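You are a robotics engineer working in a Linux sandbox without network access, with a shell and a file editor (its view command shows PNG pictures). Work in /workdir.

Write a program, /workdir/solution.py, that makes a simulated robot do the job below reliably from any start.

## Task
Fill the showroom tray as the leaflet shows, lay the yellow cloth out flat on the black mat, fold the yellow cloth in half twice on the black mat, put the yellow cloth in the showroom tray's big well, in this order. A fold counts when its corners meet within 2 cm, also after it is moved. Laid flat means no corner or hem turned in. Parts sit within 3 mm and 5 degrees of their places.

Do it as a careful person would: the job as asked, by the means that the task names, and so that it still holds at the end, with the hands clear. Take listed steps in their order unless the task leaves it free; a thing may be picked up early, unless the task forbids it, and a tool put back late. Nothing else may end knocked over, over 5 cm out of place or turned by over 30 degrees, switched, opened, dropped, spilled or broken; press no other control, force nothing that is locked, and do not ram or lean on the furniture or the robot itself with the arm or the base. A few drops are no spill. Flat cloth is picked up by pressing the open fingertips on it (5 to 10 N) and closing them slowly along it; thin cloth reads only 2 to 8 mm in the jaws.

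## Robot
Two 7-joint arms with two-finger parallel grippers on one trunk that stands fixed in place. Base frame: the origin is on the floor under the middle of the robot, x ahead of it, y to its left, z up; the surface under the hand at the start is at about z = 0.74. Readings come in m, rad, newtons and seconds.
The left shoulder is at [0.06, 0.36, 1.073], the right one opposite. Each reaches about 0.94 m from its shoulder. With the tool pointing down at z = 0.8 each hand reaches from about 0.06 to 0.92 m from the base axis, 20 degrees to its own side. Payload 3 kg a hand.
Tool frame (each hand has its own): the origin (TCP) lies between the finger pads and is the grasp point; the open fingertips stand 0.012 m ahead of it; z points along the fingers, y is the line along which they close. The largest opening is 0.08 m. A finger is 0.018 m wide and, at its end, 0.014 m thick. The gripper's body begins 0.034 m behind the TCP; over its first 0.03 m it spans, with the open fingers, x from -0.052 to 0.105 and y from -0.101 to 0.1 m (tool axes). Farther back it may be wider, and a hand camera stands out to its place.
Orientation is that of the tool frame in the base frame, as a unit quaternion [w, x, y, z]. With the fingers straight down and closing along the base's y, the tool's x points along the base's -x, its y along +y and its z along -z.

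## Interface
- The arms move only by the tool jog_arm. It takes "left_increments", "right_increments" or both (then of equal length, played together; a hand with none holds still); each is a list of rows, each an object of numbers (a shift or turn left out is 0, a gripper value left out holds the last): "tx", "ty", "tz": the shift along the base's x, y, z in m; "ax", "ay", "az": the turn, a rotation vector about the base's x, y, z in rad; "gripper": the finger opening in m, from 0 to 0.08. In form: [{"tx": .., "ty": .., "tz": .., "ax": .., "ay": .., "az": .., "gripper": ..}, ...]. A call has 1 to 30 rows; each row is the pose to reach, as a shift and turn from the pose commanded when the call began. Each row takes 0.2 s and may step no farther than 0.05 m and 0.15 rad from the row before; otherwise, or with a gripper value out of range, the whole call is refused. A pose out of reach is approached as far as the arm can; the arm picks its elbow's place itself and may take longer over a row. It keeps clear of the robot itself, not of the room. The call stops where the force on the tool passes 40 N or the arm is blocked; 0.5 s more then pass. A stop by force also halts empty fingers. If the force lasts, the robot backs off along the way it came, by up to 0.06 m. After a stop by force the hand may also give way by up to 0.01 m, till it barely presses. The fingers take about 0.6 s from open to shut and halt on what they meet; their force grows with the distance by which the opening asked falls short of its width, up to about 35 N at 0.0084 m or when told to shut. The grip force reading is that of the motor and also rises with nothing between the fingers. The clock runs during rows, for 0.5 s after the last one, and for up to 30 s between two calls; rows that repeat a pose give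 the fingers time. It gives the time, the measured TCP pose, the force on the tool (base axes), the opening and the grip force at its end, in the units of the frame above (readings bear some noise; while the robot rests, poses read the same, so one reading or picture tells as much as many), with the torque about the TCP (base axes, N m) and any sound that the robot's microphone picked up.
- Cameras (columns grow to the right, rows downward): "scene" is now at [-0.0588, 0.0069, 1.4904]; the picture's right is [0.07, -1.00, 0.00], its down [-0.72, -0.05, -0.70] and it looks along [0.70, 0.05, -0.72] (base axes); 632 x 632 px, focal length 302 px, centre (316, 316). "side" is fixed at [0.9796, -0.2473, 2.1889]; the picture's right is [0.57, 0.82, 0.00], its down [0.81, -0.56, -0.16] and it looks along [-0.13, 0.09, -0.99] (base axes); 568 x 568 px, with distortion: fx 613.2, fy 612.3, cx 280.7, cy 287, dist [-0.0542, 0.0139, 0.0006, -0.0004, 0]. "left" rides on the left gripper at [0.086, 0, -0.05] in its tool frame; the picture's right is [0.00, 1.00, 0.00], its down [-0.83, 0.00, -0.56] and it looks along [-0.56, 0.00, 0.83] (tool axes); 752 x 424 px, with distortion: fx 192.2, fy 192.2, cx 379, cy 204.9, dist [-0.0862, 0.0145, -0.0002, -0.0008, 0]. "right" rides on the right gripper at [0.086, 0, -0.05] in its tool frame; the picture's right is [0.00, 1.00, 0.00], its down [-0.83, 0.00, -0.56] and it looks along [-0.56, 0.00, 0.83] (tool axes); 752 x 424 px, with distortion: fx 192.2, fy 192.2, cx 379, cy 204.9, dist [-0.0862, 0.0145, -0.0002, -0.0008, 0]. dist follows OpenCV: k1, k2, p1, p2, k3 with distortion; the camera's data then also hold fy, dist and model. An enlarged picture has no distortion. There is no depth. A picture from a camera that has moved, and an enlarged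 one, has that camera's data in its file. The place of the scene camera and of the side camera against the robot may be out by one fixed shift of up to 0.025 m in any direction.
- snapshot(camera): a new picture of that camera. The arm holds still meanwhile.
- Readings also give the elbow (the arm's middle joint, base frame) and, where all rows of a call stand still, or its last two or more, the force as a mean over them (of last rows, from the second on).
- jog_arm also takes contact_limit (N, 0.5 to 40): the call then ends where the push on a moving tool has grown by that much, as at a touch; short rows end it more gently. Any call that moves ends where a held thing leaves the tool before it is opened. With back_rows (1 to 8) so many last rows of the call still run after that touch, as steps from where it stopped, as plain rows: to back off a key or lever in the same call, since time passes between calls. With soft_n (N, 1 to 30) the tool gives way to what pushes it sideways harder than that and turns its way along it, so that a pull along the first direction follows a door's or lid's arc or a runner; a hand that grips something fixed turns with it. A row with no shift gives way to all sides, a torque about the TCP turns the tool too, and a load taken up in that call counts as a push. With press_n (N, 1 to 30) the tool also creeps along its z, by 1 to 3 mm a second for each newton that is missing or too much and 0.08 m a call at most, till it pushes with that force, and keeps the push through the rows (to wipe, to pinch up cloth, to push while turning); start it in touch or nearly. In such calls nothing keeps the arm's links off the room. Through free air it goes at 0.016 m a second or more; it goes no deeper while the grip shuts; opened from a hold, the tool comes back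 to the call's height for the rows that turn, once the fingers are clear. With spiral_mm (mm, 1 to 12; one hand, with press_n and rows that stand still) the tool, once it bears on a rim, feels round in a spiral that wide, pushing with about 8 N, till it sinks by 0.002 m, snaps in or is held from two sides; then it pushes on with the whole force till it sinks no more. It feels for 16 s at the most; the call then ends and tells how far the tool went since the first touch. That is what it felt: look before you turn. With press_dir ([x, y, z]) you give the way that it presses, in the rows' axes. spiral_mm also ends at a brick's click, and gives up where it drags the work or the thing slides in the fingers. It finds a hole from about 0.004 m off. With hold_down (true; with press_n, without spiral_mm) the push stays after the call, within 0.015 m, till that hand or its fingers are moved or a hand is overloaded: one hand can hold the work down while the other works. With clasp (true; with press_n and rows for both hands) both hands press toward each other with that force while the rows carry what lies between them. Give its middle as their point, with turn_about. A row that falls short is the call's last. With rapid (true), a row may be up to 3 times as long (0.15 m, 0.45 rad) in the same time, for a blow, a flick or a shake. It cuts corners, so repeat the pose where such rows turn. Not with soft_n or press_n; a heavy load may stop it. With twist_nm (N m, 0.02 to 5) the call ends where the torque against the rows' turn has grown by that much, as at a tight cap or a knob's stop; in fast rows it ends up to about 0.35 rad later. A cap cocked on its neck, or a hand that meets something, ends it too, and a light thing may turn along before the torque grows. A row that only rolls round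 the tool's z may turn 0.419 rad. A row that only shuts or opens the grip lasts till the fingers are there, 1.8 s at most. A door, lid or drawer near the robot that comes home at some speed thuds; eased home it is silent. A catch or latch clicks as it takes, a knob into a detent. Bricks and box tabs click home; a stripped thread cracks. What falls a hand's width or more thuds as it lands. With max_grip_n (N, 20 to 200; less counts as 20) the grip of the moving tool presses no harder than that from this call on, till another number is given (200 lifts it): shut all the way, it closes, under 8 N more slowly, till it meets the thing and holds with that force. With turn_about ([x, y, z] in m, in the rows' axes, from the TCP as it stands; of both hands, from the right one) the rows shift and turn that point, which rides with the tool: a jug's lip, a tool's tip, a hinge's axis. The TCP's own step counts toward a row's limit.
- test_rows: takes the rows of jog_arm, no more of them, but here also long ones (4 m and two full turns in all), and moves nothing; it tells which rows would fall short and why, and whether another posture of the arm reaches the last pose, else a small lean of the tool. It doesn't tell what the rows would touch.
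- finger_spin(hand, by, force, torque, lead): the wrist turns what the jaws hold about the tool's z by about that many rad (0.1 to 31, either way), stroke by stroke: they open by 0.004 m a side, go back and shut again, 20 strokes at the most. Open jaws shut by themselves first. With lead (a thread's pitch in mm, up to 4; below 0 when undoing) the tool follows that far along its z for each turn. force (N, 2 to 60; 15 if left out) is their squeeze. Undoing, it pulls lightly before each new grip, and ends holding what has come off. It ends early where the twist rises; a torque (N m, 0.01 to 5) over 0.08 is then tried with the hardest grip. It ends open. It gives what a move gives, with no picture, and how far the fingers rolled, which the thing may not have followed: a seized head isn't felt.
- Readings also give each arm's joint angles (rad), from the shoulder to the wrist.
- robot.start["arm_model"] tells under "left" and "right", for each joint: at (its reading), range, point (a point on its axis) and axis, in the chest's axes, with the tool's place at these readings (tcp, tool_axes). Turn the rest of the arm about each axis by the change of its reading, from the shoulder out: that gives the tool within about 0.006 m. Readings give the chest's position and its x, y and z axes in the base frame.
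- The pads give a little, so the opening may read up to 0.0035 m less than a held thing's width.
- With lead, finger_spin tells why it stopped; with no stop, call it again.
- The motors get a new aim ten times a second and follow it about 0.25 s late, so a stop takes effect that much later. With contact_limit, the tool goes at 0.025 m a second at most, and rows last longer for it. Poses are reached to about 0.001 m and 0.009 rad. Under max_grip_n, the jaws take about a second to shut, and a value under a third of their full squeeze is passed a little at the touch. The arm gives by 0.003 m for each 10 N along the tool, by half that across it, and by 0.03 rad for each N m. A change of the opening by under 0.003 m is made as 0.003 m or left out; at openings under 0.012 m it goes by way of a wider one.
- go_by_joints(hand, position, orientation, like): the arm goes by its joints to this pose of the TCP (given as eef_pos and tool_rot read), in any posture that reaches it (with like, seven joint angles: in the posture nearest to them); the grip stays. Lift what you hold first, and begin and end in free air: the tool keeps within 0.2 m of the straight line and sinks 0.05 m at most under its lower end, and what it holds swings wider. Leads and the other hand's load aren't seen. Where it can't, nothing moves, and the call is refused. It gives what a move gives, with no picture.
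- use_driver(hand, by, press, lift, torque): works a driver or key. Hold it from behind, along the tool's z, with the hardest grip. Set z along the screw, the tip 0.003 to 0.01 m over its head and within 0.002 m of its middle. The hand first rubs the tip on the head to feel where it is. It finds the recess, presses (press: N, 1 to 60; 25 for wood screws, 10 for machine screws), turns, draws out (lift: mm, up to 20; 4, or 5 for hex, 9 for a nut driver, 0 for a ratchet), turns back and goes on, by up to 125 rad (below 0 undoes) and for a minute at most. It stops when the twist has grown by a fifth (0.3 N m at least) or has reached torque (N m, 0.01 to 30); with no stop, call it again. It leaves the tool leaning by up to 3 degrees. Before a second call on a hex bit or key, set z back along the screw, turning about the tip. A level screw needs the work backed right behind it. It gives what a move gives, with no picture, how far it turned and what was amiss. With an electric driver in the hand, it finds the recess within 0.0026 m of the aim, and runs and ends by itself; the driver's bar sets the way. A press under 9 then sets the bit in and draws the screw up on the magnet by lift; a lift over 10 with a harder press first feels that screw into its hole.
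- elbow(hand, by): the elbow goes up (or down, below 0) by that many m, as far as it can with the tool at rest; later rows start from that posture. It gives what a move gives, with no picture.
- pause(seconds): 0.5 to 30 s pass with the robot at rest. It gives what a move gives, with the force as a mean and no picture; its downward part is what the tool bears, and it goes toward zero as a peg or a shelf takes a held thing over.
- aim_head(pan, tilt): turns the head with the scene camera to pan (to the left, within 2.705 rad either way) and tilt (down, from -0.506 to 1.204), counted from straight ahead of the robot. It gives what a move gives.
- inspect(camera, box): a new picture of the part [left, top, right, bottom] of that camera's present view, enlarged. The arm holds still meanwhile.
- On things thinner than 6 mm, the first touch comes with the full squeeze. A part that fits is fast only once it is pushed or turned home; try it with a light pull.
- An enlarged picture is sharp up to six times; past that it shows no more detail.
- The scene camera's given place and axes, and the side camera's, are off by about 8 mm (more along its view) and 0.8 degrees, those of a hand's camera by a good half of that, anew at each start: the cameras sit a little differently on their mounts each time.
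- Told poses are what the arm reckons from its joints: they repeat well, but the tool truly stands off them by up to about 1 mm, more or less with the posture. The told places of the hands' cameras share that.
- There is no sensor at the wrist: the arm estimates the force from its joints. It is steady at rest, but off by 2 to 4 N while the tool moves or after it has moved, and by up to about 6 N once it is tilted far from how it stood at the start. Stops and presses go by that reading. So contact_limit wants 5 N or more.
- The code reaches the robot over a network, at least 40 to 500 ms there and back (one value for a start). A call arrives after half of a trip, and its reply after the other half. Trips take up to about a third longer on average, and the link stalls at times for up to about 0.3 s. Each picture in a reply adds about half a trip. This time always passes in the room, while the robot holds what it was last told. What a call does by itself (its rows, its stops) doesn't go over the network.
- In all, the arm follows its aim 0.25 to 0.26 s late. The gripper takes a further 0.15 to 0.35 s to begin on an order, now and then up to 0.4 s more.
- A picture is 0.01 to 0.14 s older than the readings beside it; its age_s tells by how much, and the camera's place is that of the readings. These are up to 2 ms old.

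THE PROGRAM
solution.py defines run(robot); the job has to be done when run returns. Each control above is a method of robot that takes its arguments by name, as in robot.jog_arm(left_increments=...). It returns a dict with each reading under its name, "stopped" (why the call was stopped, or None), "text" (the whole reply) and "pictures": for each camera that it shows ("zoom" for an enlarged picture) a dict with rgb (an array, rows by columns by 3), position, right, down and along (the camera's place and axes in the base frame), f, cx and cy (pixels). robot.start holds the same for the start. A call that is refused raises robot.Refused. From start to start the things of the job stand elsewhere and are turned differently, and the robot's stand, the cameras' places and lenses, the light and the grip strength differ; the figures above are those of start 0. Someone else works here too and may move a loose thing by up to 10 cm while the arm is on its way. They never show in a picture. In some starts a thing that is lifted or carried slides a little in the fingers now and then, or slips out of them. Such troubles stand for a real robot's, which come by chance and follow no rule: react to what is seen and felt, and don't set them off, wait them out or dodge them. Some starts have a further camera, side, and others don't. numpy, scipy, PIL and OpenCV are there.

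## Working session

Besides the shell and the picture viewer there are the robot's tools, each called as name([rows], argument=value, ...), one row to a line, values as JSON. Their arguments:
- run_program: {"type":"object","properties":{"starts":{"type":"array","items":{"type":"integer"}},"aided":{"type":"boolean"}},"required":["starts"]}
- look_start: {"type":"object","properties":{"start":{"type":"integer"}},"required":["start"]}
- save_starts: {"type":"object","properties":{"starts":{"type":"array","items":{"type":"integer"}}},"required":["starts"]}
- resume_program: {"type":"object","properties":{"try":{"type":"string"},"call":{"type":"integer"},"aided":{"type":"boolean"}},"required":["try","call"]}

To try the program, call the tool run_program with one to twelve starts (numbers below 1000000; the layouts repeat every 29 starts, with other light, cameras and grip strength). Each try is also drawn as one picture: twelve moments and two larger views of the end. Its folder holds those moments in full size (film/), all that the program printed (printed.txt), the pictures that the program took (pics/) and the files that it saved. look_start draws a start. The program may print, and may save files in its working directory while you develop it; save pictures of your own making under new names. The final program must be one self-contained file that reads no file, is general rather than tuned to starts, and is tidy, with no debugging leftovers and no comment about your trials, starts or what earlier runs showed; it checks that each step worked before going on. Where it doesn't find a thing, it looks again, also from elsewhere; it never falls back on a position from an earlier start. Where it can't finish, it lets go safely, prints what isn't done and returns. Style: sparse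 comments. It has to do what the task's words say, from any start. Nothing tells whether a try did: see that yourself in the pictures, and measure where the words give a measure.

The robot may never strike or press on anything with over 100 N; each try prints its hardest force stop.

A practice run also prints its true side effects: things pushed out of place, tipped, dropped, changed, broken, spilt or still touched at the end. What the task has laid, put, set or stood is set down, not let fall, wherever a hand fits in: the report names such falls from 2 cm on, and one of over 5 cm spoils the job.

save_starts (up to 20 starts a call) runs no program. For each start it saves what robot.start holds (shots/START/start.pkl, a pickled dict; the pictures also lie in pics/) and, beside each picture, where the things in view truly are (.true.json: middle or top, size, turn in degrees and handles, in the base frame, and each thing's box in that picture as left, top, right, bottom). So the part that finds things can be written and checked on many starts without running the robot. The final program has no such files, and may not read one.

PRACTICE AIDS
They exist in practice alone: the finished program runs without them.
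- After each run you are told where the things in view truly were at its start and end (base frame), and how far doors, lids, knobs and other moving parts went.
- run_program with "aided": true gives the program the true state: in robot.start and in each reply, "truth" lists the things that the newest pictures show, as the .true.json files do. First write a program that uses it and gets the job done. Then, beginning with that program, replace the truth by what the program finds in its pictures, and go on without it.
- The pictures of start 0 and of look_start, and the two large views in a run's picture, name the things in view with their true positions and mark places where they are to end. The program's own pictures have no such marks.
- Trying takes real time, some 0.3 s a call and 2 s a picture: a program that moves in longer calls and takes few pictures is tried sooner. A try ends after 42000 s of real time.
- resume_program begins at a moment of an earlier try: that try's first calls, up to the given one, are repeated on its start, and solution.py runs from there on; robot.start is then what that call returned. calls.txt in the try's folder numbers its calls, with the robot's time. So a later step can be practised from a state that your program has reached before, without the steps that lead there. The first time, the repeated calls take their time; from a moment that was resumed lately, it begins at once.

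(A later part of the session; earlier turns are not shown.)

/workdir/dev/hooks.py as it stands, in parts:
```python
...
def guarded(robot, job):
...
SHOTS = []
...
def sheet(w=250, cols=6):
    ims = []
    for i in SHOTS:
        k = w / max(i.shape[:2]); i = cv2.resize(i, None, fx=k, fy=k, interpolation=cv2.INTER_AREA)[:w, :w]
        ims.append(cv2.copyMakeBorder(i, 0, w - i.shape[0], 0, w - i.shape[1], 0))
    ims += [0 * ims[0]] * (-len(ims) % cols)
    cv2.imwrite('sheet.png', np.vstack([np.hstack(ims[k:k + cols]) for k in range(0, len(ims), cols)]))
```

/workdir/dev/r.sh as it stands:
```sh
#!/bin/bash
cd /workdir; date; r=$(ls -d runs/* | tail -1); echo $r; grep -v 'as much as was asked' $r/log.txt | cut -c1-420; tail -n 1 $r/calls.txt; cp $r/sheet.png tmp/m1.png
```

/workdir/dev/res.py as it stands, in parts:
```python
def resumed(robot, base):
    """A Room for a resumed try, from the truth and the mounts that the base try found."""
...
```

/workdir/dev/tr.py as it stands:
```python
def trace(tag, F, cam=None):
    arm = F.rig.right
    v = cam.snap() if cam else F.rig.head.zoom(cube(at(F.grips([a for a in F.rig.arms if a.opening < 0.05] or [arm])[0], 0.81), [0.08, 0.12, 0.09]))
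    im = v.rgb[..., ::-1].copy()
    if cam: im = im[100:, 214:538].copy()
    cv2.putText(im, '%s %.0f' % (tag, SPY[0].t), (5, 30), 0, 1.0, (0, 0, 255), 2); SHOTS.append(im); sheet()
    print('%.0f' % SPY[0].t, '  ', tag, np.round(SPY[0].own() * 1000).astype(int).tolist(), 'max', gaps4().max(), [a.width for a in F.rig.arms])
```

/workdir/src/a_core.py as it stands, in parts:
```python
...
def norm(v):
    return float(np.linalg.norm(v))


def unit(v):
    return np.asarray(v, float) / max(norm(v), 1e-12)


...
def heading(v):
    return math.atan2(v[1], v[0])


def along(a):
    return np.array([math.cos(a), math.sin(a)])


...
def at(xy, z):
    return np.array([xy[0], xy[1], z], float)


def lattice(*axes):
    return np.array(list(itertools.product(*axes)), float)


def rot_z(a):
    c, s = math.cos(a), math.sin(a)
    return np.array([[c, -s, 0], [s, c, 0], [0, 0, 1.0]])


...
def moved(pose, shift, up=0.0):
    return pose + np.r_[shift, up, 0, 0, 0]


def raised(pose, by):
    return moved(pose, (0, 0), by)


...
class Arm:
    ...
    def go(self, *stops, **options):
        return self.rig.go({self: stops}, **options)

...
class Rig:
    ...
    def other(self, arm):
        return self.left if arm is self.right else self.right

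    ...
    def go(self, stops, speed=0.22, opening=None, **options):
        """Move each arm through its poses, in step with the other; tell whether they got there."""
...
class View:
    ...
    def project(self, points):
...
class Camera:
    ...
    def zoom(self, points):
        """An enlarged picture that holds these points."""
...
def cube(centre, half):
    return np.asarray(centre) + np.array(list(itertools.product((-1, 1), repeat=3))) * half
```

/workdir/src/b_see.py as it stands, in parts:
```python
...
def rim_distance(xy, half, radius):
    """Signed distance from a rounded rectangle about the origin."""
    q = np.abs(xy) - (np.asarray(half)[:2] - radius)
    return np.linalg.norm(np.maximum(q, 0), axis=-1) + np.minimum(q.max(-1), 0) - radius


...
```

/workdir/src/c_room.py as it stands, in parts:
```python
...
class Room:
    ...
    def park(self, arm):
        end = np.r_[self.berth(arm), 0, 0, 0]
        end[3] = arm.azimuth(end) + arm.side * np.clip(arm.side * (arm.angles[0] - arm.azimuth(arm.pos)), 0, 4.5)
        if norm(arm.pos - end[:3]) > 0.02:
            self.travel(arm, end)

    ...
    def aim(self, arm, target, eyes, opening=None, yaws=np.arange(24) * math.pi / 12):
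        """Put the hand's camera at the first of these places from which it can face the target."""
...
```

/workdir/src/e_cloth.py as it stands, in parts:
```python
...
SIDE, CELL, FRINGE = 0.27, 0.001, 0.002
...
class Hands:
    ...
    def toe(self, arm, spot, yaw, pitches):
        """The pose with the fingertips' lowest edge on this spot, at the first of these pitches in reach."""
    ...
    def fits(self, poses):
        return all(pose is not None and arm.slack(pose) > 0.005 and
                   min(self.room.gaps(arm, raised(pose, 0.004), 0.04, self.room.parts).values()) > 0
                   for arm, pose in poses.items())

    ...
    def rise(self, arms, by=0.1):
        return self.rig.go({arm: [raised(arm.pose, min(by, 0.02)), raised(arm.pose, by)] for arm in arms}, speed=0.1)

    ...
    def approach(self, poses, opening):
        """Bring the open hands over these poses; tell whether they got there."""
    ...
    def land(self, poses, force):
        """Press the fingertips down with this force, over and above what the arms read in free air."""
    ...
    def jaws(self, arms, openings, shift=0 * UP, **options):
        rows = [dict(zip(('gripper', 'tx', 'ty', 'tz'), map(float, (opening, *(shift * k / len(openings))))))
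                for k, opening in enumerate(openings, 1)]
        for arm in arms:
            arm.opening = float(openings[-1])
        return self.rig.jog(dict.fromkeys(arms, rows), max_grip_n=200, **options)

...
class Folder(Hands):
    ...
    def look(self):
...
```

View /workdir/tmp/m1.png

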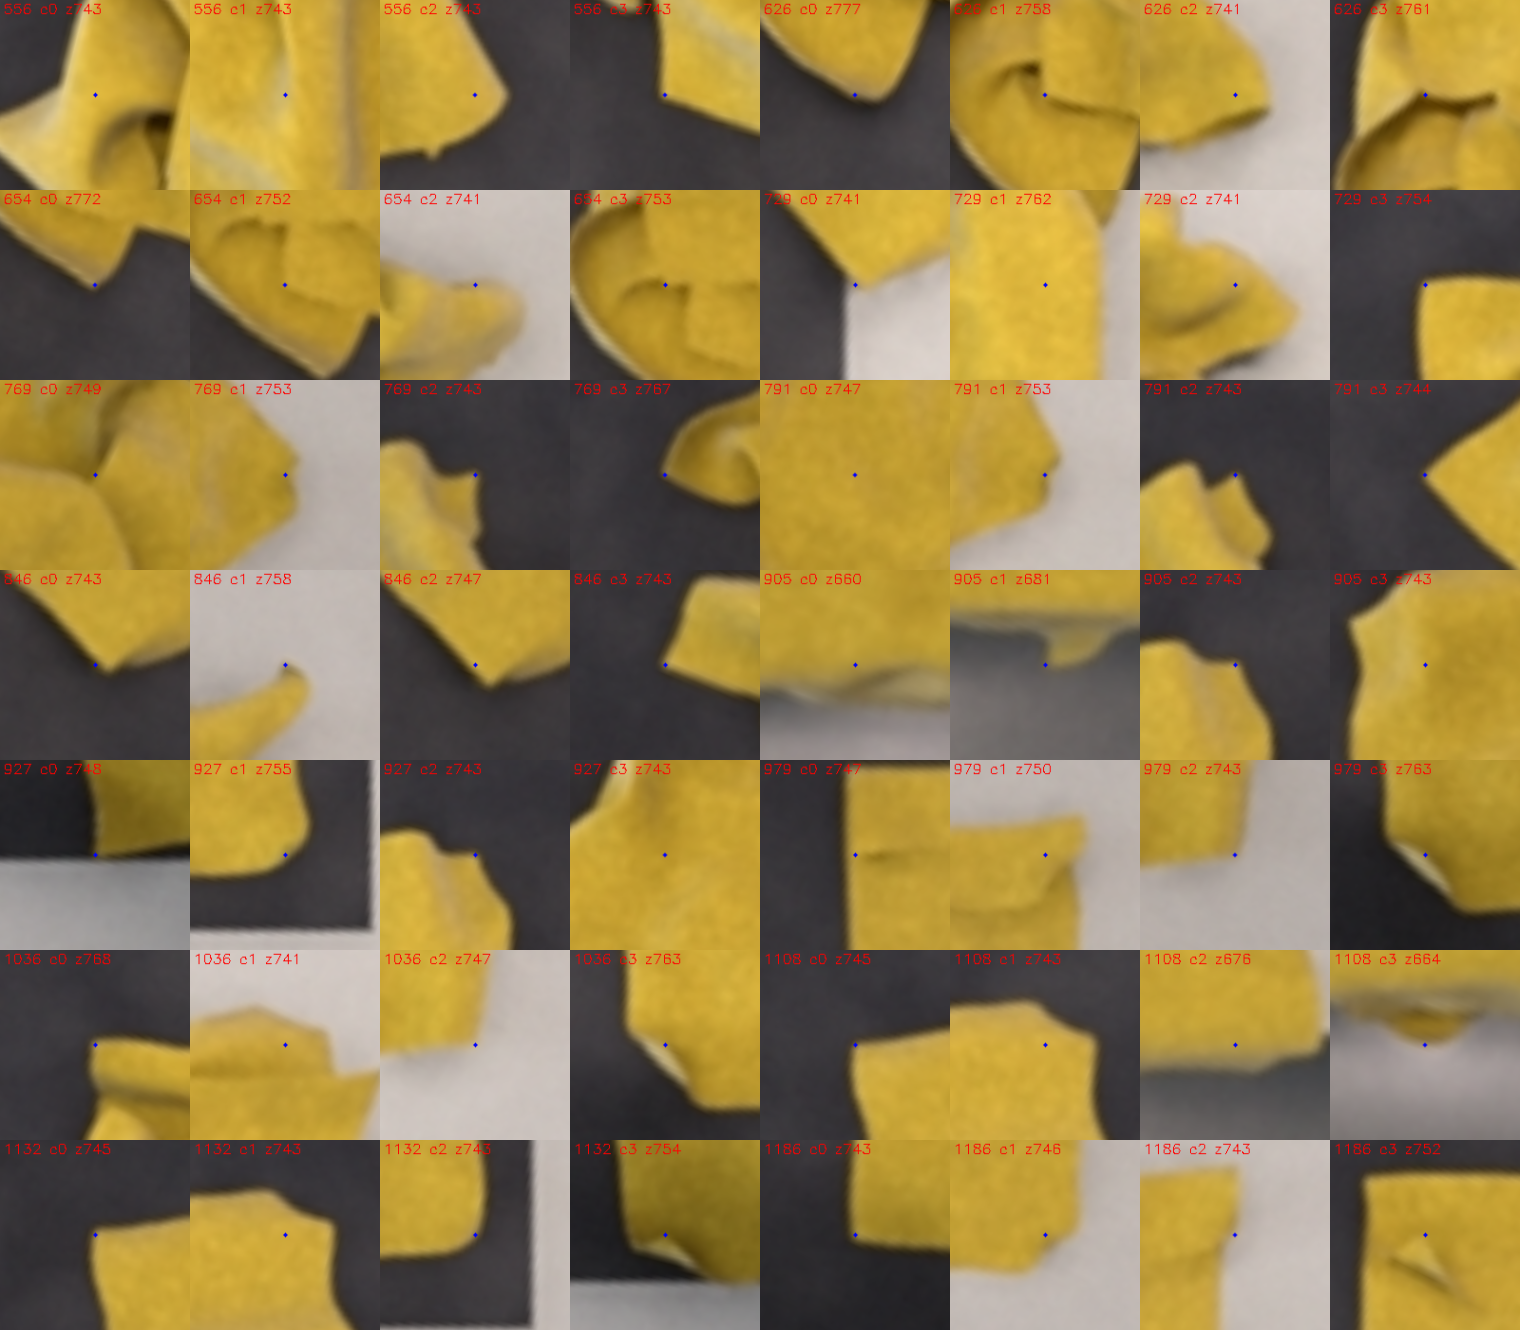

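```bash
cd /workdir && cat src/a_core.py
```

```text
"""Fill the showroom tray, lay the cloth flat, fold it twice and put it in the big well."""
import collections
import copy
import itertools
import math

import cv2
import numpy as np
from scipy import ndimage, optimize
from scipy.spatial.transform import Rotation

UP = np.array([0.0, 0.0, 1.0])
TIP = 0.012


class Trouble(Exception):
    """A step failed and could not be made good."""


def norm(v):
    return float(np.linalg.norm(v))


def unit(v):
    return np.asarray(v, float) / max(norm(v), 1e-12)


def wrap(a, period=2 * math.pi):
    return (a + period / 2) % period - period / 2


def heading(v):
    return math.atan2(v[1], v[0])


def along(a):
    return np.array([math.cos(a), math.sin(a)])


def perp(v):
    return np.array([-v[1], v[0]])


def at(xy, z):
    return np.array([xy[0], xy[1], z], float)


def lattice(*axes):
    return np.array(list(itertools.product(*axes)), float)


def rot_z(a):
    c, s = math.cos(a), math.sin(a)
    return np.array([[c, -s, 0], [s, c, 0], [0, 0, 1.0]])


def rot_vec(v):
    return cv2.Rodrigues(np.asarray(v, float))[0]


def tool_rot(angles):
    """Yaw of the camera side, pitch of the fingers toward that side, roll along the jaws."""
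    euler = np.reshape(angles, (-1, 3)) * [1, -1, 1] + [0, 0, math.pi]
    return Rotation.from_euler('ZYX', euler).as_matrix().reshape(*np.shape(angles), 3)


def row_count(change, speed):
    return max(1, math.ceil(max(norm(change[:3]) / (0.2 * speed), np.abs(change[3:]).sum() / 0.135)))


def moved(pose, shift, up=0.0):
    return pose + np.r_[shift, up, 0, 0, 0]


def raised(pose, by):
    return moved(pose, (0, 0), by)


def level(pose, z):
    return raised(pose, z - pose[2])


def tool_angles(rot, near_yaw):
    yaw = math.atan2(rot[1, 0], rot[0, 0])
    return np.array([near_yaw + wrap(yaw - near_yaw), math.asin(np.clip(rot[2, 0], -1, 1)),
                     math.atan2(-rot[2, 1], -rot[2, 2])])


# ---------------------------------------------------------------- arms

class Arm:
    def __init__(self, rig, name):
        self.rig, self.name = rig, name
        self.side = 1 if name == 'left' else -1
        model = rig.robot.start['arm_model'][name]
        points = np.array(model['point'])
        self.shoulder = points[0] + rig.robot.start['chest position']
        self.stretch = norm(points[3] - points[0]) + norm(points[4] - points[3])
        tool_z = np.array(model['tool_axes'])[:, 2]
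        hand = np.array(model['tcp']) - points[5]
        self.hand_length = abs(float(hand @ tool_z))
        self.hand_offset = math.sqrt(hand @ hand - self.hand_length ** 2)
        self.angles = np.array([self.side * math.pi, 0, 0])
        self.opening = 0.08

    def read(self, key):
        return self.rig.last[f'{self.name}_{key}']

    @property
    def pos(self):
        return np.array(self.read('eef_pos'))

    @property
    def rot(self):
        w, x, y, z = self.read('tool_rot')
        return Rotation.from_quat([x, y, z, w]).as_matrix()

    @property
    def width(self):
        return self.read('grip_width')

    @property
    def pose(self):
        return np.r_[self.pos, self.angles]

    @property
    def lost(self):
        """Whether the last move ended because the held thing left this hand."""
        reason = self.rig.last['stopped'] or ''
        return 'left the tool' in reason and f'{self.name} hand' in reason

    def azimuth(self, p):
        out = np.asarray(p)[..., :2] - self.shoulder[:2]
        return np.arctan2(out[..., 1], out[..., 0])

    def wrist(self, poses):
        axis = tool_rot(poses[..., 3:])[..., 2]
        back = poses[..., :3] - self.hand_length * axis
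        out = back - self.shoulder
        out = out - (out * axis).sum(-1, keepdims=True) * axis
        return back - self.hand_offset * out / np.linalg.norm(out, axis=-1, keepdims=True)

    def slack(self, poses):
        """Reach to spare at these poses (position and angles), in m; below 0 also past the wrist's range."""
        poses = np.asarray(poses, float)
        turn = self.side * (poses[..., 3] - self.azimuth(poses))
        spare = self.stretch - np.linalg.norm(self.wrist(poses) - self.shoulder, axis=-1)
        return np.where((turn < -0.35) | (turn > 5.0), -1.0, spare)

    def bend(self, poses):
        """About how far the wrist is bent down at these poses; where it comes straight, the elbow swings out."""
        poses = np.asarray(poses, float)
        out = self.wrist(poses) - self.shoulder
        far = np.linalg.norm(out, axis=-1)
        forearm = np.arccos(-out[..., 2] / far) - np.arccos(np.minimum(far / self.stretch, 1))
        return forearm - poses[..., 4] * np.cos(poses[..., 3] - self.azimuth(poses))

    def unwrap(self, poses):
        """The same poses, their yaws turned into the wrist's range."""
        poses = np.array(poses, float)
        azimuth = self.azimuth(poses)
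        poses[..., 3] = azimuth + self.side * ((self.side * (poses[..., 3] - azimuth) + 0.8) % (2 * math.pi) - 0.8)
        return poses

    def settle(self, pose):
        """Go to a pose in free air by the joints, into the plain elbow-up posture."""
        p, angles, azimuth = pose[:3], pose[3:], self.azimuth(pose)
        x, y, z, w = Rotation.from_matrix(tool_rot(angles)).as_quat()
        like = [-self.side * azimuth, 0.6, 0, 1.6, 0, 1.0, self.side * (angles[0] - azimuth) - math.pi]
        reply = self.rig.robot.go_by_joints(hand=self.name, position=[float(v) for v in p],
                                            orientation=[w, x, y, z], like=[float(v) for v in like])
        self.angles = np.array(angles, float)
        self.rig.note(reply)

    def go(self, *stops, **options):
        return self.rig.go({self: stops}, **options)

    def grip(self, opening, rows=3, **options):
        self.opening = opening
        return self.rig.jog({self: [{'gripper': opening}] * rows}, **options)


class Rig:
    def __init__(self, robot):
        self.robot = robot
        self.last = robot.start
        self.left, self.right = Arm(self, 'left'), Arm(self, 'right')
        self.arms = (self.left, self.right)
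        self.note(robot.start)
        self.head = Camera(self, 'scene')
        for arm in self.arms:
            arm.camera = Camera(self, arm.name, arm)

    def note(self, reply):
        self.last = reply
        for arm in self.arms:
            arm.angles = tool_angles(arm.rot, arm.angles[0])
        return reply

    def other(self, arm):
        return self.left if arm is self.right else self.right

    def jog(self, rows, **options):
        return self.note(self.robot.jog_arm(**{f'{a.name}_increments': r for a, r in rows.items()}, **options))

    def pause(self, seconds):
        self.note(self.robot.pause(seconds=seconds))

    def go(self, stops, speed=0.22, opening=None, **options):
        """Move each arm through its poses, in step with the other; tell whether they got there."""
        for arm in stops:
            if arm.read('elbow')[2] < arm.shoulder[2] - 0.1:
                self.note(self.robot.elbow(hand=arm.name, by=0.25))
        path = {arm: [arm.pose] for arm in stops}
        for ends in zip(*stops.values()):
            count = max(row_count(end - path[arm][-1], speed) for arm, end in zip(stops, ends))
            for arm, end in zip(stops, ends):
                path[arm] += list(np.linspace(path[arm][-1], end, count + 1)[1:])
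        total = len(next(iter(path.values()))) - 1
        done = 0
        while done < total:
            count = min(30, total - done)
            while any(abs(path[a][done + k][3] - path[a][done][3]) > 2.6 for a in path for k in range(count + 1)):
                count -= 1
            rows = {arm: self.rows(arm, path[arm][done:done + count + 1], opening) for arm in path}
            reply = self.jog(rows, **options)
            if reply['stopped'] or 'out of reach' in reply['text']:
                return False
            done += count
        return True

    @staticmethod
    def rows(arm, poses, opening):
        p0, r0 = arm.pos, arm.rot
        shift_lag = poses[0][:3] - p0
        turn_lag = Rotation.from_matrix(tool_rot(poses[0][3:]) @ r0.T).as_rotvec()
        if opening is not None:
            arm.opening = opening
        rows = []
        for k, pose in enumerate(poses[1:], 1):
            caught = min(1.0, k * 0.004 / max(norm(shift_lag), 1e-9), k * 0.01 / max(norm(turn_lag), 1e-9))
            shift = pose[:3] - p0 - (1 - caught) * shift_lag
            turn = Rotation.from_matrix(tool_rot(pose[3:]) @ r0.T @ rot_vec((caught - 1) * turn_lag)).as_rotvec()
            row = dict(zip(('tx', 'ty', 'tz', 'ax', 'ay', 'az'), map(float, np.r_[shift, turn])))
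            if opening is not None:
                row['gripper'] = float(opening)
            rows.append(row)
        return rows


# ---------------------------------------------------------------- cameras

class View:
    """One picture; its camera's told place is corrected by that camera's mount error."""

    def __init__(self, data, camera):
        self.rgb, self.camera = data['rgb'], camera
        self.told_pos = np.array(data['position'], float)
        u, _, vt = np.linalg.svd(np.array([data['right'], data['down'], data['along']], float).T)
        self.told_rot = u @ vt
        self.focal = np.array([data['f'], data.get('fy', data['f'])])
        self.centre = np.array([data['cx'], data['cy']]) - 0.5
        self.dist = np.array(data['dist'], float) if 'dist' in data else None
        self.size = np.array(self.rgb.shape[1::-1])
        self.hands = {arm.name: (arm.pos, arm.rot, arm.width) for arm in camera.rig.arms}
        self.tints = {}

    def pose(self):
        mount = self.camera.mount
        return self.told_pos + self.told_rot @ mount[:3], self.told_rot @ rot_vec(mount[3:])

    @property
    def eye(self):
        return self.pose()[0]

    def project(self, points):
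        pos, rot = self.pose()
        q = (np.asarray(points, float) - pos) @ rot
        xy = q[..., :2] / np.maximum(q[..., 2:], 1e-3)
        if self.dist is not None:
            k1, k2, p1, p2, k3 = self.dist
            x, y = xy[..., 0], xy[..., 1]
            r2 = x * x + y * y
            k = 1 + r2 * (k1 + r2 * (k2 + r2 * k3))
            xy = np.stack([x * k + 2 * p1 * x * y + p2 * (r2 + 2 * x * x),
                           y * k + p1 * (r2 + 2 * y * y) + 2 * p2 * x * y], -1)
        return xy * self.focal + self.centre

    def rays(self, pixels):
        pixels = np.asarray(pixels, float)
        xy = ((pixels - self.centre) / self.focal).reshape(-1, 1, 2)
        if self.dist is not None:
            xy = cv2.undistortPointsIter(xy, np.eye(3), self.dist, None, None,
                                         (cv2.TERM_CRITERIA_COUNT, 30, 0))
        return (np.c_[xy.reshape(-1, 2), np.ones(len(xy))] @ self.pose()[1].T).reshape(*pixels.shape[:-1], 3)

    def on_plane(self, pixels, z):
        pos, rays = self.eye, self.rays(pixels)
        return pos + rays * (z - pos[2]) / rays[..., 2:]

    def sees(self, pixels, margin=0):
        return np.all((pixels >= margin) & (pixels <= self.size - 1 - margin), -1)


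class Camera:
    def __init__(self, rig, name, arm=None):
        self.rig, self.name, self.arm = rig, name, arm
        self.mount = np.zeros(6)
        self.gain = np.ones(3)
        pictures = rig.robot.start['pictures']
        self.whole = View(pictures[name], self) if name in pictures else None

    def snap(self):
        self.whole = View(self.rig.robot.snapshot(camera=self.name)['pictures'][self.name], self)
        return self.whole

    def expected(self):
        """The last whole view, moved to where the camera is now."""
        view = copy.copy(self.whole or self.snap())
        if self.arm:
            pos, rot, _ = view.hands[self.name]
            turn = self.arm.rot @ rot.T
            view.told_pos, view.told_rot = self.arm.pos + turn @ (view.told_pos - pos), turn @ view.told_rot
        return view

    def zoom(self, points):
        """An enlarged picture that holds these points."""
        view = self.expected()
        pixels = np.clip(view.project(np.reshape(points, (-1, 3))), 0, view.size)
        half = np.maximum(np.ptp(pixels, axis=0) / 2, view.size / 14)
        middle = np.clip((pixels.max(0) + pixels.min(0)) / 2, view.size / 14, view.size * 13 / 14)
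        box = np.r_[np.maximum(middle - half, 0), np.minimum(middle + half, view.size)]
        reply = self.rig.robot.inspect(camera=self.name, box=[int(v) for v in box])
        return View(reply['pictures']['zoom'], self)


def cube(centre, half):
    return np.asarray(centre) + np.array(list(itertools.product((-1, 1), repeat=3))) * half
```

```bash
cd /workdir && sed -n 1,150p src/c_room.py; cat dev/w3.py dev/dbg.py dev/hooks.py | head -120; python3 dev/addbase.py; python3 dev/callat.py 113_start193:1132 113_start191:1077
```

```text
# ---------------------------------------------------------------- what is where, and ways through it

STOCK = [(PACK, colour) for colour in ORDER] + [(WATCH, colour) for colour in ORDER] + \
    [(CHARGER, 'blue')] * 4 + [(BOTTLE, 'sky')]
LENS_PLACE = np.array([0.086, 0, -0.05])
LENS_AXIS = np.array([-0.56, 0, 0.83])
LEAFLET_END, WALL = 0.45, -0.32


def walls(centre, half, radius, height):
    points = skin((*half, 0), radius)
    return np.unique(points[rim_distance(points[:, :2], half, radius) > -0.001], axis=0) + at(centre, height)


TRAY_SKIN = np.concatenate([lattice(np.linspace(-0.087, 0.25, 21), np.linspace(-0.168, 0.088, 16), [0]),
                            walls((0, 0), (0.087, 0.089), 0, 0.02), walls(RINGS[4], (0.017, 0.017), 0.017, 0.013),
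                            *(walls(slot, (0.014, 0.022), 0, 0.013) for slot in SLOTS.values())])

# low and high corners of the boxes that make up one half of the hand, in its own frame
BODY = np.array([[[-0.052, 0, -0.126], [0.034, 0.101, -0.034]], [[0, 0, -0.086], [0.105, 0.028, -0.034]],
                 [[-0.058, 0, -0.24], [0.058, 0.058, -0.105]]])
FINGER = np.array([[[-0.009, 0, -0.002], [0.009, 0.015, TIP]], [[-0.0105, 0, -0.016], [0.0105, 0.02, -0.002]],
                   [[-0.0105, 0, -0.034], [0.0105, 0.028, -0.016]]])
BODY_CORNERS = np.concatenate([lattice(box[:, 0], box[1, 1] * np.array([-1, 1]), box[:, 2]) for box in BODY])


def box_gap(points, low, high):
    gaps = [np.maximum(low[k] - points[..., k], points[..., k] - high[k]) for k in range(3)]
    return np.maximum(np.maximum(gaps[0], gaps[1]), gaps[2])


class Room:
    def __init__(self, rig):
        self.rig = rig
        self.table = 0.74
        self.tray = self.leaflet = self.mat = None
        self.parts, self.fronts = [], []

    # -- free space

    @property
    def front(self):
        """How far ahead the table begins."""
        return float(np.median(self.fronts or [self.mat.pos[0] - MAT.half[0] - 0.04]))

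    def off_mat(self, xy):
        return rim_distance((xy - self.mat.pos[:2]) @ self.mat.rot[:2, :2], MAT.half, 0)

    def off_tray(self, xy):
        return rim_distance((xy - self.tray.pos[:2]) @ self.tray.rot[:2, :2] - PLATE_MIDDLE, PLATE_HALF, 0)

    def floor(self, xy):
        return self.table + TRAY_FLOOR * (self.off_tray(xy) < 0)

    def clearance(self, points):
        """How far these points keep from the table, and from the leaflet and the wall by the tray."""
        gap = points[..., 2] - self.table - 0.002
        if self.fronts:
            gap = np.maximum(gap, self.front - 0.01 - points[..., 0])
        if self.leaflet:
            foot, normal = self.leaflet
            side = points[..., 1] - foot[1]
            gap = np.min([gap, np.maximum((points - foot) @ normal, side - LEAFLET_END), side - WALL], axis=0)
        return gap

    def gaps(self, arm, poses, opening, parts, load=None):
        """For each pose, how far the hand and its load keep from each of the parts, and (None) from the rest."""
        poses = np.asarray(poses, float).reshape(-1, 6)
        rots, wrist = tool_rot(poses[:, 3:]), arm.wrist(poses)
        corners = poses[:, None, :3] + BODY_CORNERS @ rots.transpose(0, 2, 1)
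        rest = np.minimum(self.clearance(corners).min(1), self.clearance(wrist) - 0.07) - 0.005
        skins = {part: part.world(part.kind.skin) for part in parts}
        skins[None] = self.tray.world(TRAY_SKIN) if self.tray else np.zeros((1, 3))
        low, high = poses[:, :3].min(0) - [0.25, 0.25, 0.12], poses[:, :3].max(0) + 0.25
        gaps = {}
        for owner, points in skins.items():
            points = points[((points > low) & (points < high)).all(1)]
            local = ((points - poses[:, None, :3]) @ rots).astype(np.float32)
            gap = np.linalg.norm(points[::4] - wrist[:, None], axis=-1).min(1, initial=1) - 0.07
            if load:
                gap = np.minimum(gap, box_gap((local - load.pos) @ load.rot, -load.kind.half, load.kind.half).min(1, initial=1))
            local[..., 1] = np.abs(local[..., 1])
            for box in np.r_[BODY, FINGER + [0, opening / 2, 0]].astype(np.float32):
                wide = 0.003 * bool(owner and owner.kind.tall and box[0, 2] < -0.05)
                gap = np.minimum(gap, box_gap(local, *box).min(1, initial=1) - wide)
            gaps[owner] = gap
        gaps[None] = np.minimum(gaps[None], rest)
        return gaps

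    def gap(self, arm, poses, opening, parts=None, load=None):
        apart = np.linalg.norm(np.reshape(poses, (-1, 6))[:, :2] - self.rig.other(arm).pos[:2], axis=1) - 0.24
        return np.min([apart, *self.gaps(arm, poses, opening, self.parts if parts is None else parts, load).values()], axis=0)

    def route(self, arm, start, end, heights, *shape):
        """Stops from over the start to over the end, at the first of these heights that has a free way."""
        vias = lattice(np.arange(0.55, 0.9, 0.05), (start[1] + end[1]) / 2 + np.arange(-0.25, 0.26, 0.05), [0])[:, :2]
        detour = np.linalg.norm(vias - start[:2], axis=1) + np.linalg.norm(vias - end[:2], axis=1)
        for z in heights:
            a, b = level(start, z), level(end, z)
            ways = [[a, b]]
            for via in vias[np.argsort(detour)][:25]:
                ways += [[a, np.r_[via, z, (a[3:] + b[3:]) / 2], b], [a, np.r_[via, a[2:]], np.r_[via, b[2:]], b]]
            needed = min(0.008, self.gap(arm, [a, b], *shape).min() - 0.001)
            spare, bend = min(0.008, arm.slack([a, b]).min() - 0.002), min(0.15, arm.bend([a, b]).min() - 0.1)
            if needed < 0.001:
                continue
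            for way in ways:
                poses = np.concatenate([np.linspace(p, q, 1 + row_count(q - p, 0.05)) for p, q in zip(way, way[1:])])
                if arm.slack(poses).min() >= spare and arm.bend(poses).min() >= bend and \
                        all(self.gap(arm, some, *shape).min() >= needed for some in (poses[::5], poses)):
                    return way
        return None

    def travel(self, arm, end, opening=None):
        """Take the empty hand over everything to this pose."""
        self.untwist(arm)
        z = max(min(arm.pos[2], end[2]), self.table + 0.11)
        way = self.route(arm, arm.pose, end, (z, z + 0.05, z + 0.1), opening or arm.opening)
        if way is None:
            return False
        if arm.pos[2] < way[0][2] - 0.002:
            if not arm.go(way[0]):
                return False
        return arm.go(*way[1:-1], *([way[-1]] if end[2] < way[-1][2] - 0.002 else []), end, opening=opening)

    def untwist(self, arm):
        """Bring a shoulder or wrist that has wound itself up back into the plain posture."""
        joints = arm.read('joint angles')
        if abs(joints[2]) > 1.2 or abs(joints[4]) > 1.6 or arm.angles[1] > 1:
            high = level(arm.pose, max(arm.pos[2], self.table + 0.24))
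            arm.go(high)
            high[:2], high[4:] = arm.shoulder[:2] + 0.62 * along(arm.azimuth(high)), 0
            try:
                arm.settle(high)
            except self.rig.robot.Refused:
                pass

    def berth(self, arm):
        return np.array([0.6, 0.55 if arm.side > 0 else self.tray.pos[1] - 0.06, self.table + 0.24])

    def park(self, arm):
        end = np.r_[self.berth(arm), 0, 0, 0]
        end[3] = arm.azimuth(end) + arm.side * np.clip(arm.side * (arm.angles[0] - arm.azimuth(arm.pos)), 0, 4.5)
        if norm(arm.pos - end[:3]) > 0.02:
            self.travel(arm, end)

    # -- looking


def _no(self, *a): raise Trouble('undone')
Folder.spread = Folder.fetch = _no
MOMENTS = {1269: 186, 844: 187}
def job(robot):
    room = resumed(robot, MOMENTS[min(MOMENTS, key=lambda t: abs(t - SPY[0].t))]); F = self = Folder(room); F.where = np.array([0.665, 0.168]); F.folds = 2
    cloth = o = F.look(); right = F.rig.right
    by = PACKET_OVER + F.loose_corner(o)[0] - room.front
    arm, way = self.rig.left, unit(cloth.ahead + AHEAD)
    spot = cloth.edge_point(way, cloth.middle - 0.01 * LEFT) + 0.03 * way
    poses = {arm: self.toe(arm, spot, max(-0.4, arm.azimuth(spot) - 0.25), [0.65])}
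    if self.fits(poses) and self.approach(poses, 0.07) and self.land(poses, 4):
        c = np.array([0.57, 0.15, 0.745])
        ang = np.array([QUARTER + 0.1, 0.9, 0]); 
        print(room.aim(right, c, [c + [-0.03, -d, 0.15] for d in (0.2, 0.24, 0.28)]))
        start = raised(arm.pose, 0.0015); arm.go(start)
        for s in np.linspace(0.03, by / way[0] + 0.034, 8):
            arm.go(moved(start, -s * way), speed=0.03)
            im = right.camera.zoom(cube(c + [0.02, 0.02, 0], [0.11, 0.04, 0.01])).rgb[..., ::-1].copy(); cv2.imwrite('s%03d.png' % (s * 1000), im)
            print(round(s, 3), np.round(SPY[0].own() * 1000).astype(int).tolist(), gaps4().max())
    return 'done'
def run(robot): guarded(robot, job)


# ---- practice helpers
import pickle
np.set_printoptions(precision=4, suppress=True, linewidth=170)
def truth(reply, name):
    return [t for t in reply.get('truth', []) if name in t['name']]
def say(tag, arm):
    print(tag, arm.rig.last['time_s'], arm.pos, np.round(arm.angles, 2), 'F', arm.read('ft_force'), 'w', arm.width, arm.rig.last['stopped'])
class Spy:
    """Keeps the newest truth."""
    def __init__(s, robot):
        s._r = robot; s.cloth = None; s.things = []; s.t = 0
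        s._see(robot.start)
    def _see(s, r):
        if isinstance(r, dict) and r.get('time_s'): s.t = r['time_s']
        if isinstance(r, dict) and r.get('truth') and r.get('pictures'):
            s.things = r['truth']
            c = truth(r, 'cloth')
            if c: s.cloth = c[0]
    def __getattr__(s, k):
        v = getattr(s._r, k)
        if k in ('start', 'Refused'): return v
        def f(**kw):
            r = v(**kw); s._see(r)
            if k in ('jog_arm', 'go_by_joints', 'elbow'):
                ex = [l for l in r['text'].split('\n') if not l.startswith(('left_', 'right_', 'time_s', 'chest', 'head pan', 'left joints allow', 'right joints allow', 'stops so far', 'hardest press'))]
                if ex: print('   [%s]' % r['time_s'], ' | '.join(ex)[:300])
            return r
        return f
    def own(s): return np.array(s.cloth['own_corners'])
    def tell(s, tag): print(tag, s.cloth['own_corners'], s.cloth['lies_open'], s.cloth['top_z'])
def pack_view(v, things=None):
    d = {k: x for k, x in vars(v).items() if k not in ('camera', 'tints', 'rgb', 'hidden')}
    d['png'] = cv2.imencode('.png', v.rgb)[1]; d['name'] = v.camera.name; d['mount'] = v.camera.mount.copy(); d['gain'] = v.camera.gain.copy(); d['things'] = things
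    return d

VIEWS = []; SPY = []
def _hook(name):
    plain = getattr(Camera, name)
    def f(self, *a, **k):
        v = plain(self, *a, **k)
        import inspect as _i
        VIEWS.append((_i.stack()[1].function + '/' + _i.stack()[2].function + '@%.0f' % SPY[0].t, pack_view(v, SPY[0].things)))
        return v
    setattr(Camera, name, f)
_hook('snap'); _hook('zoom')
def true_of(part):
    c = [t for t in SPY[0].things if t['name'].endswith(part.kind.name) and (part.colour not in ORDER or t['name'].startswith(part.colour))]
    return min(c, key=lambda t: norm(np.array(t['centre']) - part.pos)) if c else None
def vs(part):
    t = true_of(part)
    if not t: return 'no truth s%.2f' % part.support
    return 'err %s yaw %.0f tilt %.0f/%s s%.2f' % (np.round((part.pos - t['centre']) * 1000, 1), 0 if part.kind.round else math.degrees(wrap(part.yaw - math.radians(t['yaw']))), math.degrees(math.acos(min(1, part.rot[2, 2]))), t.get('tilt'), part.support)
def note(tag, *a):
    t = '%.0f' % SPY[0].t
    if tag == 'move':
        m = a[0]
        print(t, 'MOVE', m.arm.name, m.part, m.part.pos[:2], 'yaw %.1f' % m.hands[0][1][3], 'pitch', m.hands[0][1][4], m.hands[1][1][4], '->', m.hands[1][1][:4])
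    elif tag == 'in hand':
        print(t, '  hand: shift', np.round((a[1].pos - a[0].pos) @ a[2].rot * 1000, 1), vs(a[1]), 'w', a[2].width, 'TRUE slide', true_of(a[0]) and np.round((true_of(a[0])['centre'] - a[0].pos) * 1000))
    elif tag == 'tray':
        w = [x for x in SPY[0].things if 'well' in x['name']]
        print(t, '  TRAY seen-old', np.round((a[0].pos - a[1].pos) * 1000, 1), 'yaw', round(a[0].yaw, 4), round(a[1].yaw, 4), 's%.2f' % a[0].support, 'seen-true', w and np.round((a[0].pos - w[0]['top']) * 1000, 1))
    elif tag == 'check':
        print(t, '  check', a[0], np.round(np.array(mismatch(*a)) * [1000, 57], 1), vs(a[0]))
    elif tag == 'set down':
        tr = true_of(a[0])
        print(t, '  down:', np.round(np.array(a[2]) * [1000, 57], 1), vs(a[0]), 'true-goal', tr and np.round((tr['centre'] - a[1].pos) * 1000, 1), tr and tr['yaw'])
    else:
        print(t, ' ', tag, *a)
def guarded(robot, job):
    import sys, traceback
    robot = Spy(robot); SPY.append(robot); out = sys.stdout; sys.stdout = open('log.txt', 'w', buffering=1); end = 'ok'
    try:
        end = job(robot)
    except Exception as e:
        traceback.print_exc(file=sys.stdout); end = repr(e)[:200]
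    sys.stdout = out; print(end)
    pickle.dump(VIEWS, open('views.pkl', 'wb'))
SHOTS = []
def shot(tag, room, c=None):
    c = room.mat.pos * [1, 0.5, 1] + [0, 0, 0.08] if c is None else c
    v = room.rig.head.zoom(cube(c, [0.2, 0.3, 0.14])); im = v.rgb[..., ::-1].copy()
    cv2.putText(im, '%s %.0f' % (tag, SPY[0].t), (5, 30), 0, 1.0, (0, 0, 255), 2); SHOTS.append(im); sheet()
    print('%.0f' % SPY[0].t, tag, np.round(SPY[0].own() * 1000).astype(int).tolist(), SPY[0].cloth['lies_open'], 'w', [a.width for a in room.rig.arms])
def top(tag, o, v=None):
    v = v or LAST[0]; c = o.middle; g = mesh(c - 0.22, c + 0.22, 0.0007)[::-1, ::-1]
    im = sample(v.rgb, v.project(np.dstack([g, np.full(g.shape[:2], 0.744)])))[..., ::-1].copy()
    f = lambda p: (int((c[1] + 0.22 - p[1]) / 0.0007), int((c[0] + 0.22 - p[0]) / 0.0007))
    for t in o.tips: cv2.line(im, f(t.pos), f(t.pos - 0.015 * t.inward), (0, 0, 255), 2); cv2.putText(im, '%.0f' % (t.merit * 10), f(t.pos - 0.025 * t.inward), 0, 0.7, (0, 0, 255), 2)
    for k, p in enumerate(SPY[0].own()): cv2.circle(im, f(p), 7, (255, 0, 0), 2)
    cv2.putText(im, '%s %.0f%%' % (tag, 100 * o.area / 0.0729), (5, 30), 0, 1.0, (0, 0, 255), 2); SHOTS.append(im); sheet()
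LAST = [None]
_oi = Outline.__init__
def _oi2(self, view, *a, **k): LAST[0] = view; _oi(self, view, *a, **k)
Outline.__init__ = _oi2
def sheet(w=250, cols=6):
[70, 73, 65, 75, 68, 104, 102, 101, 105, 131, 125, 116, 123, 118, 119, 132, 141, 122, 151, 156, 152, 147, 150, 148, 155, 145, 157, 164, 163, 160, 158, 159, 161, 168, 165, 166, 169, 172, 170, 171, 167, 180, 177, 176, 174, 178, 173, 175, 187, 181, 182, 179, 184, 186, 183, 162, 185, 103, 188, 191, 193, 189, 190]
113_start193
   525 1131.8 s jog_arm
   526 1132.2 s inspect
113_start191
   473 1074.8 s jog_arm
   474 1077.2 s jog_arm
   475 1077.6 s inspect
```

```bash
cd /workdir && cat > dev/h0.py <<'E'

def closeup(F, k, tag, turns=(1.4, 0), arm=None):
    room = F.room; own = SPY[0].own(); c = own[k]; out = unit(c[:2] - own[:, :2].mean(0)); arm = arm or F.rig.left
    room.park(F.rig.other(arm))
    for t in turns:
        eyes = [c + at(d * along(heading(out) + s * t), h) for d, h in ((0.14, 0.11), (0.13, 0.14), (0.1, 0.17)) for s in (1, -1)]
        if room.aim(arm, c, eyes):
            v = arm.camera.zoom(cube(c, [0.03, 0.03, 0.01])); im = v.rgb[..., ::-1].copy(); c = SPY[0].own()[k]
            u = v.project(c); cv2.circle(im, tuple(int(x) for x in u), 3, (255, 0, 0), -1)
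            cv2.putText(im, '%s c%d %.1f z%.0f' % (tag, k, t, c[2] * 1000), (5, 30), 0, 0.9, (0, 0, 255), 2); SHOTS.append(im); sheet(380, 4)
    print('%.0f' % SPY[0].t, tag, np.round(SPY[0].own() * 1000).astype(int).tolist())
def ideal(o):
    half = SIDE / 2 + 0.0005
    place = optimize.least_squares(lambda p: rim_distance((o.points - p[:2]) @ rot_z(p[2])[:2, :2], (half, half), 0), [*o.middle, heading(o.ahead)], loss='cauchy', f_scale=0.002).x
    corners = place[:2] + lattice((-half, half), (-half, half)) @ rot_z(-place[2])[:2, :2]
    own = SPY[0].own()[:, :2]
    corners = corners[[np.argmin(np.linalg.norm(corners - c, axis=1)) for c in own]]
    print('   short', np.round(np.linalg.norm(corners[:, None] - o.points, axis=-1).min(1) * 1000), 'true off', np.round(np.linalg.norm(corners - own, axis=1) * 1000), 'z', np.round(SPY[0].own()[:, 2] * 1000))
    return corners, place[:2]
def plough(F, corner, out):
    for pitch, arm in itertools.product((0, 0.15, 0.3), F.rig.arms):
        pose = F.toe(arm, corner - 0.05 * out, heading(out), [pitch])
        if F.fits({arm: pose}): break
    else:
        print('no reach'); return
    if F.approach({arm: pose}, 0.0) and F.land({arm: pose}, 4):
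        start = raised(arm.pose, 0.002)
        arm.go(start, *[moved(start, a * out, u) for a, u in ((0.01, 0), (0.028, 0.007), (0.042, 0.004))], speed=0.02)
        trace('ploughed', F, arm.camera)
        F.land({arm: moved(pose, 0.04 * out)}, 4)
        F.rise([arm], 0.06); F.jaws([arm], [0.08])
E
cat > dev/h1.py <<'E'

def job(robot):
    room = resumed(robot, 193); F = Folder(room); F.where = np.array([0.697, 0.176])
    o = F.look(); corners, mid = ideal(o)
    closeup(F, 3, 'before'); closeup(F, 1, 'before'); closeup(F, 0, 'before'); closeup(F, 2, 'before')
    plough(F, corners[3], unit(corners[3] - mid))
    closeup(F, 3, 'after')
    o = F.look(); corners, mid = ideal(o)
    return 'done'
def run(robot): guarded(robot, job)
E
dev/mk.sh m_cloth tr h0 h1; sed -n 150,175p src/c_room.py; tail -5 dev/hooks.py
```

```text
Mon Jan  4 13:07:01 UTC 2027

    def aim(self, arm, target, eyes, opening=None, yaws=np.arange(24) * math.pi / 12):
        """Put the hand's camera at the first of these places from which it can face the target."""
        for eye in eyes:
            angles = lattice(yaws, (0, 0.2, 0.4, 0.6, 0.75), [0])
            rots = tool_rot(angles)
            poses = arm.unwrap(np.c_[eye - rots @ LENS_PLACE, angles])
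            off = np.arccos(np.clip(rots @ LENS_AXIS @ unit(target - eye), -1, 1))
            good = (off < 0.3) & (arm.slack(poses) > 0.012) & (poses[:, 2] > self.table + 0.1) & \
                (arm.bend(poses) > 0.25) & (self.gap(arm, poses, 0.08) > 0.008)
            cost = np.where(good, off + 0.15 * np.abs(poses[:, 3] - arm.angles[0]), np.inf)
            if good.any() and self.travel(arm, poses[np.argmin(cost)], opening):
                return True
        return False

    def look_down(self, arm, spot, half, over=0.3 * UP):
        target = at(spot, self.table)
        back = at(unit(arm.shoulder[:2] - target[:2]), 0)
        if self.aim(arm, target, [target + over + back * d for d in (0, 0.05, 0.1, 0.18, 0.26)], opening=0.08):
            return [arm.camera.zoom(cube(target, [half, half, 0]))]
        return []

    def find_tray(self):
        """Find the tray, and from several sides of it the right camera's mount error."""
        rig, arm = self.rig, self.rig.right
        balance(rig.head.whole or rig.head.snap())
    for i in SHOTS:
        k = w / max(i.shape[:2]); i = cv2.resize(i, None, fx=k, fy=k, interpolation=cv2.INTER_AREA)[:w, :w]
        ims.append(cv2.copyMakeBorder(i, 0, w - i.shape[0], 0, w - i.shape[1], 0))
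    ims += [0 * ims[0]] * (-len(ims) % cols)
    cv2.imwrite('sheet.png', np.vstack([np.hstack(ims[k:k + cols]) for k in range(0, len(ims), cols)]))
```

resume_program(try="113_start193", call=526, aided=true)

```text
start 193: the program ran to its end; ended at 1217 s after 43 calls; force stops 0; side effects: none; picture: runs/114_start193/film.png
truly, at the start (base frame, m): small cleaner bottle middle [0.609, -0.029, 0.78], turned 157.0 degrees; round watch charger middle [0.826, -0.169, 0.746], turned 31.0 degrees; green watch head middle [0.708, -0.24, 0.745], turned -86.0 degrees; green strap pack middle [0.754, -0.155, 0.772], turned -38.0 degrees; round watch charger middle [0.689, -0.085, 0.746], turned -61.0 degrees; purple watch head middle [0.626, -0.103, 0.745], turned -92.0 degrees; purple strap pack middle [0.689, -0.153, 0.772], turned 107.0 degrees; round watch charger middle [0.552, -0.104, 0.746], turned 155.0 degrees; orange watch head middle [0.571, -0.171, 0.745], turned -92.0 degrees; orange strap pack middle [0.873, -0.111, 0.772], turned -171.0 degrees; round watch charger middle [0.816, -0.237, 0.746], turned 160.0 degrees; red watch head middle [0.648, -0.214, 0.745], turned 173.0 degrees; red strap pack middle [0.802, -0.061, 0.772], turned -152.0 degrees; yellow cloth middle [0.71, 0.222, 0.761], its own corners [[0.738, 0.298, 0.743], [0.691, 0.224, 0.743], [0.661, 0.117, 0.743], [0.657, 0.27, 0.743]], 27% lying open; black mat top [0.73, 0.19, 0.742], turned -90.0 degrees; showroom tray's big well top [0.638, -0.385, 0.748], turned -90.0 degrees
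truly, at the end (base frame, m): small cleaner bottle middle [0.847, -0.525, 0.788], turned 157.0 degrees; round watch charger middle [0.848, -0.475, 0.754], turned -132.0 degrees; green watch head middle [0.77, -0.332, 0.753], turned -90.0 degrees; green strap pack middle [0.573, -0.52, 0.78], turned -90.0 degrees; round watch charger middle [0.848, -0.425, 0.754], turned -60.0 degrees; purple watch head middle [0.77, -0.394, 0.753], turned -90.0 degrees; purple strap pack middle [0.618, -0.521, 0.78], turned 90.0 degrees; round watch charger middle [0.848, -0.325, 0.754], turned 155.0 degrees; orange watch head middle [0.77, -0.455, 0.753], turned -90.0 degrees; orange strap pack middle [0.662, -0.521, 0.78], turned 90.0 degrees; round watch charger middle [0.848, -0.375, 0.754], turned -170.0 degrees; red watch head middle [0.771, -0.518, 0.753], turned -90.0 degrees; red strap pack middle [0.706, -0.521, 0.78], turned 90.0 degrees; yellow cloth middle [0.695, 0.177, 0.743], its own corners [[0.814, 0.327, 0.745], [0.83, 0.066, 0.743], [0.58, 0.029, 0.743], [0.554, 0.293, 0.757]], 99% lying open; black mat top [0.73, 0.19, 0.742], turned -90.0 degrees; showroom tray's big well top [0.638, -0.385, 0.748], turned -90.0 degrees
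done
```

```bash
cd /workdir && dev/r.sh
```

```text
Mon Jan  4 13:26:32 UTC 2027
runs/114_start193
1134 LOOK f0 104% at [697 176] sides [258 277 255 269] diag [381 368] dent 1 bulge 14 short 12 | open 0.97 gaps [261 254 256 249 377 342] top 0.754
   short [ 0.  8.  5. 12.] true off [ 5. 19.  5. 23.] z [745. 743. 743. 754.]
1148 before [[813, 326, 745], [831, 66, 743], [580, 29, 743], [568, 284, 754]]
1154 before [[813, 326, 745], [831, 66, 743], [580, 29, 743], [568, 284, 754]]
1164 before [[813, 326, 745], [831, 66, 743], [580, 29, 743], [568, 284, 754]]
1178 before [[813, 326, 745], [831, 66, 743], [580, 29, 743], [568, 284, 754]]
1191    ploughed [[814, 327, 745], [830, 66, 743], [580, 29, 743], [545, 298, 747]] max 379 [0.0, 0.08]
1207 after [[814, 327, 745], [830, 66, 743], [580, 29, 743], [554, 293, 757]]
1216 LOOK f0 106% at [695 177] sides [256 277 264 275] diag [383 375] dent 1 bulge 13 short 6 | open 0.99 gaps [261 253 266 262 379 358] top 0.757
   short [2. 6. 1. 5.] true off [ 4. 15.  7. 11.] z [745. 743. 743. 757.]
569 1216.4 s inspect
```

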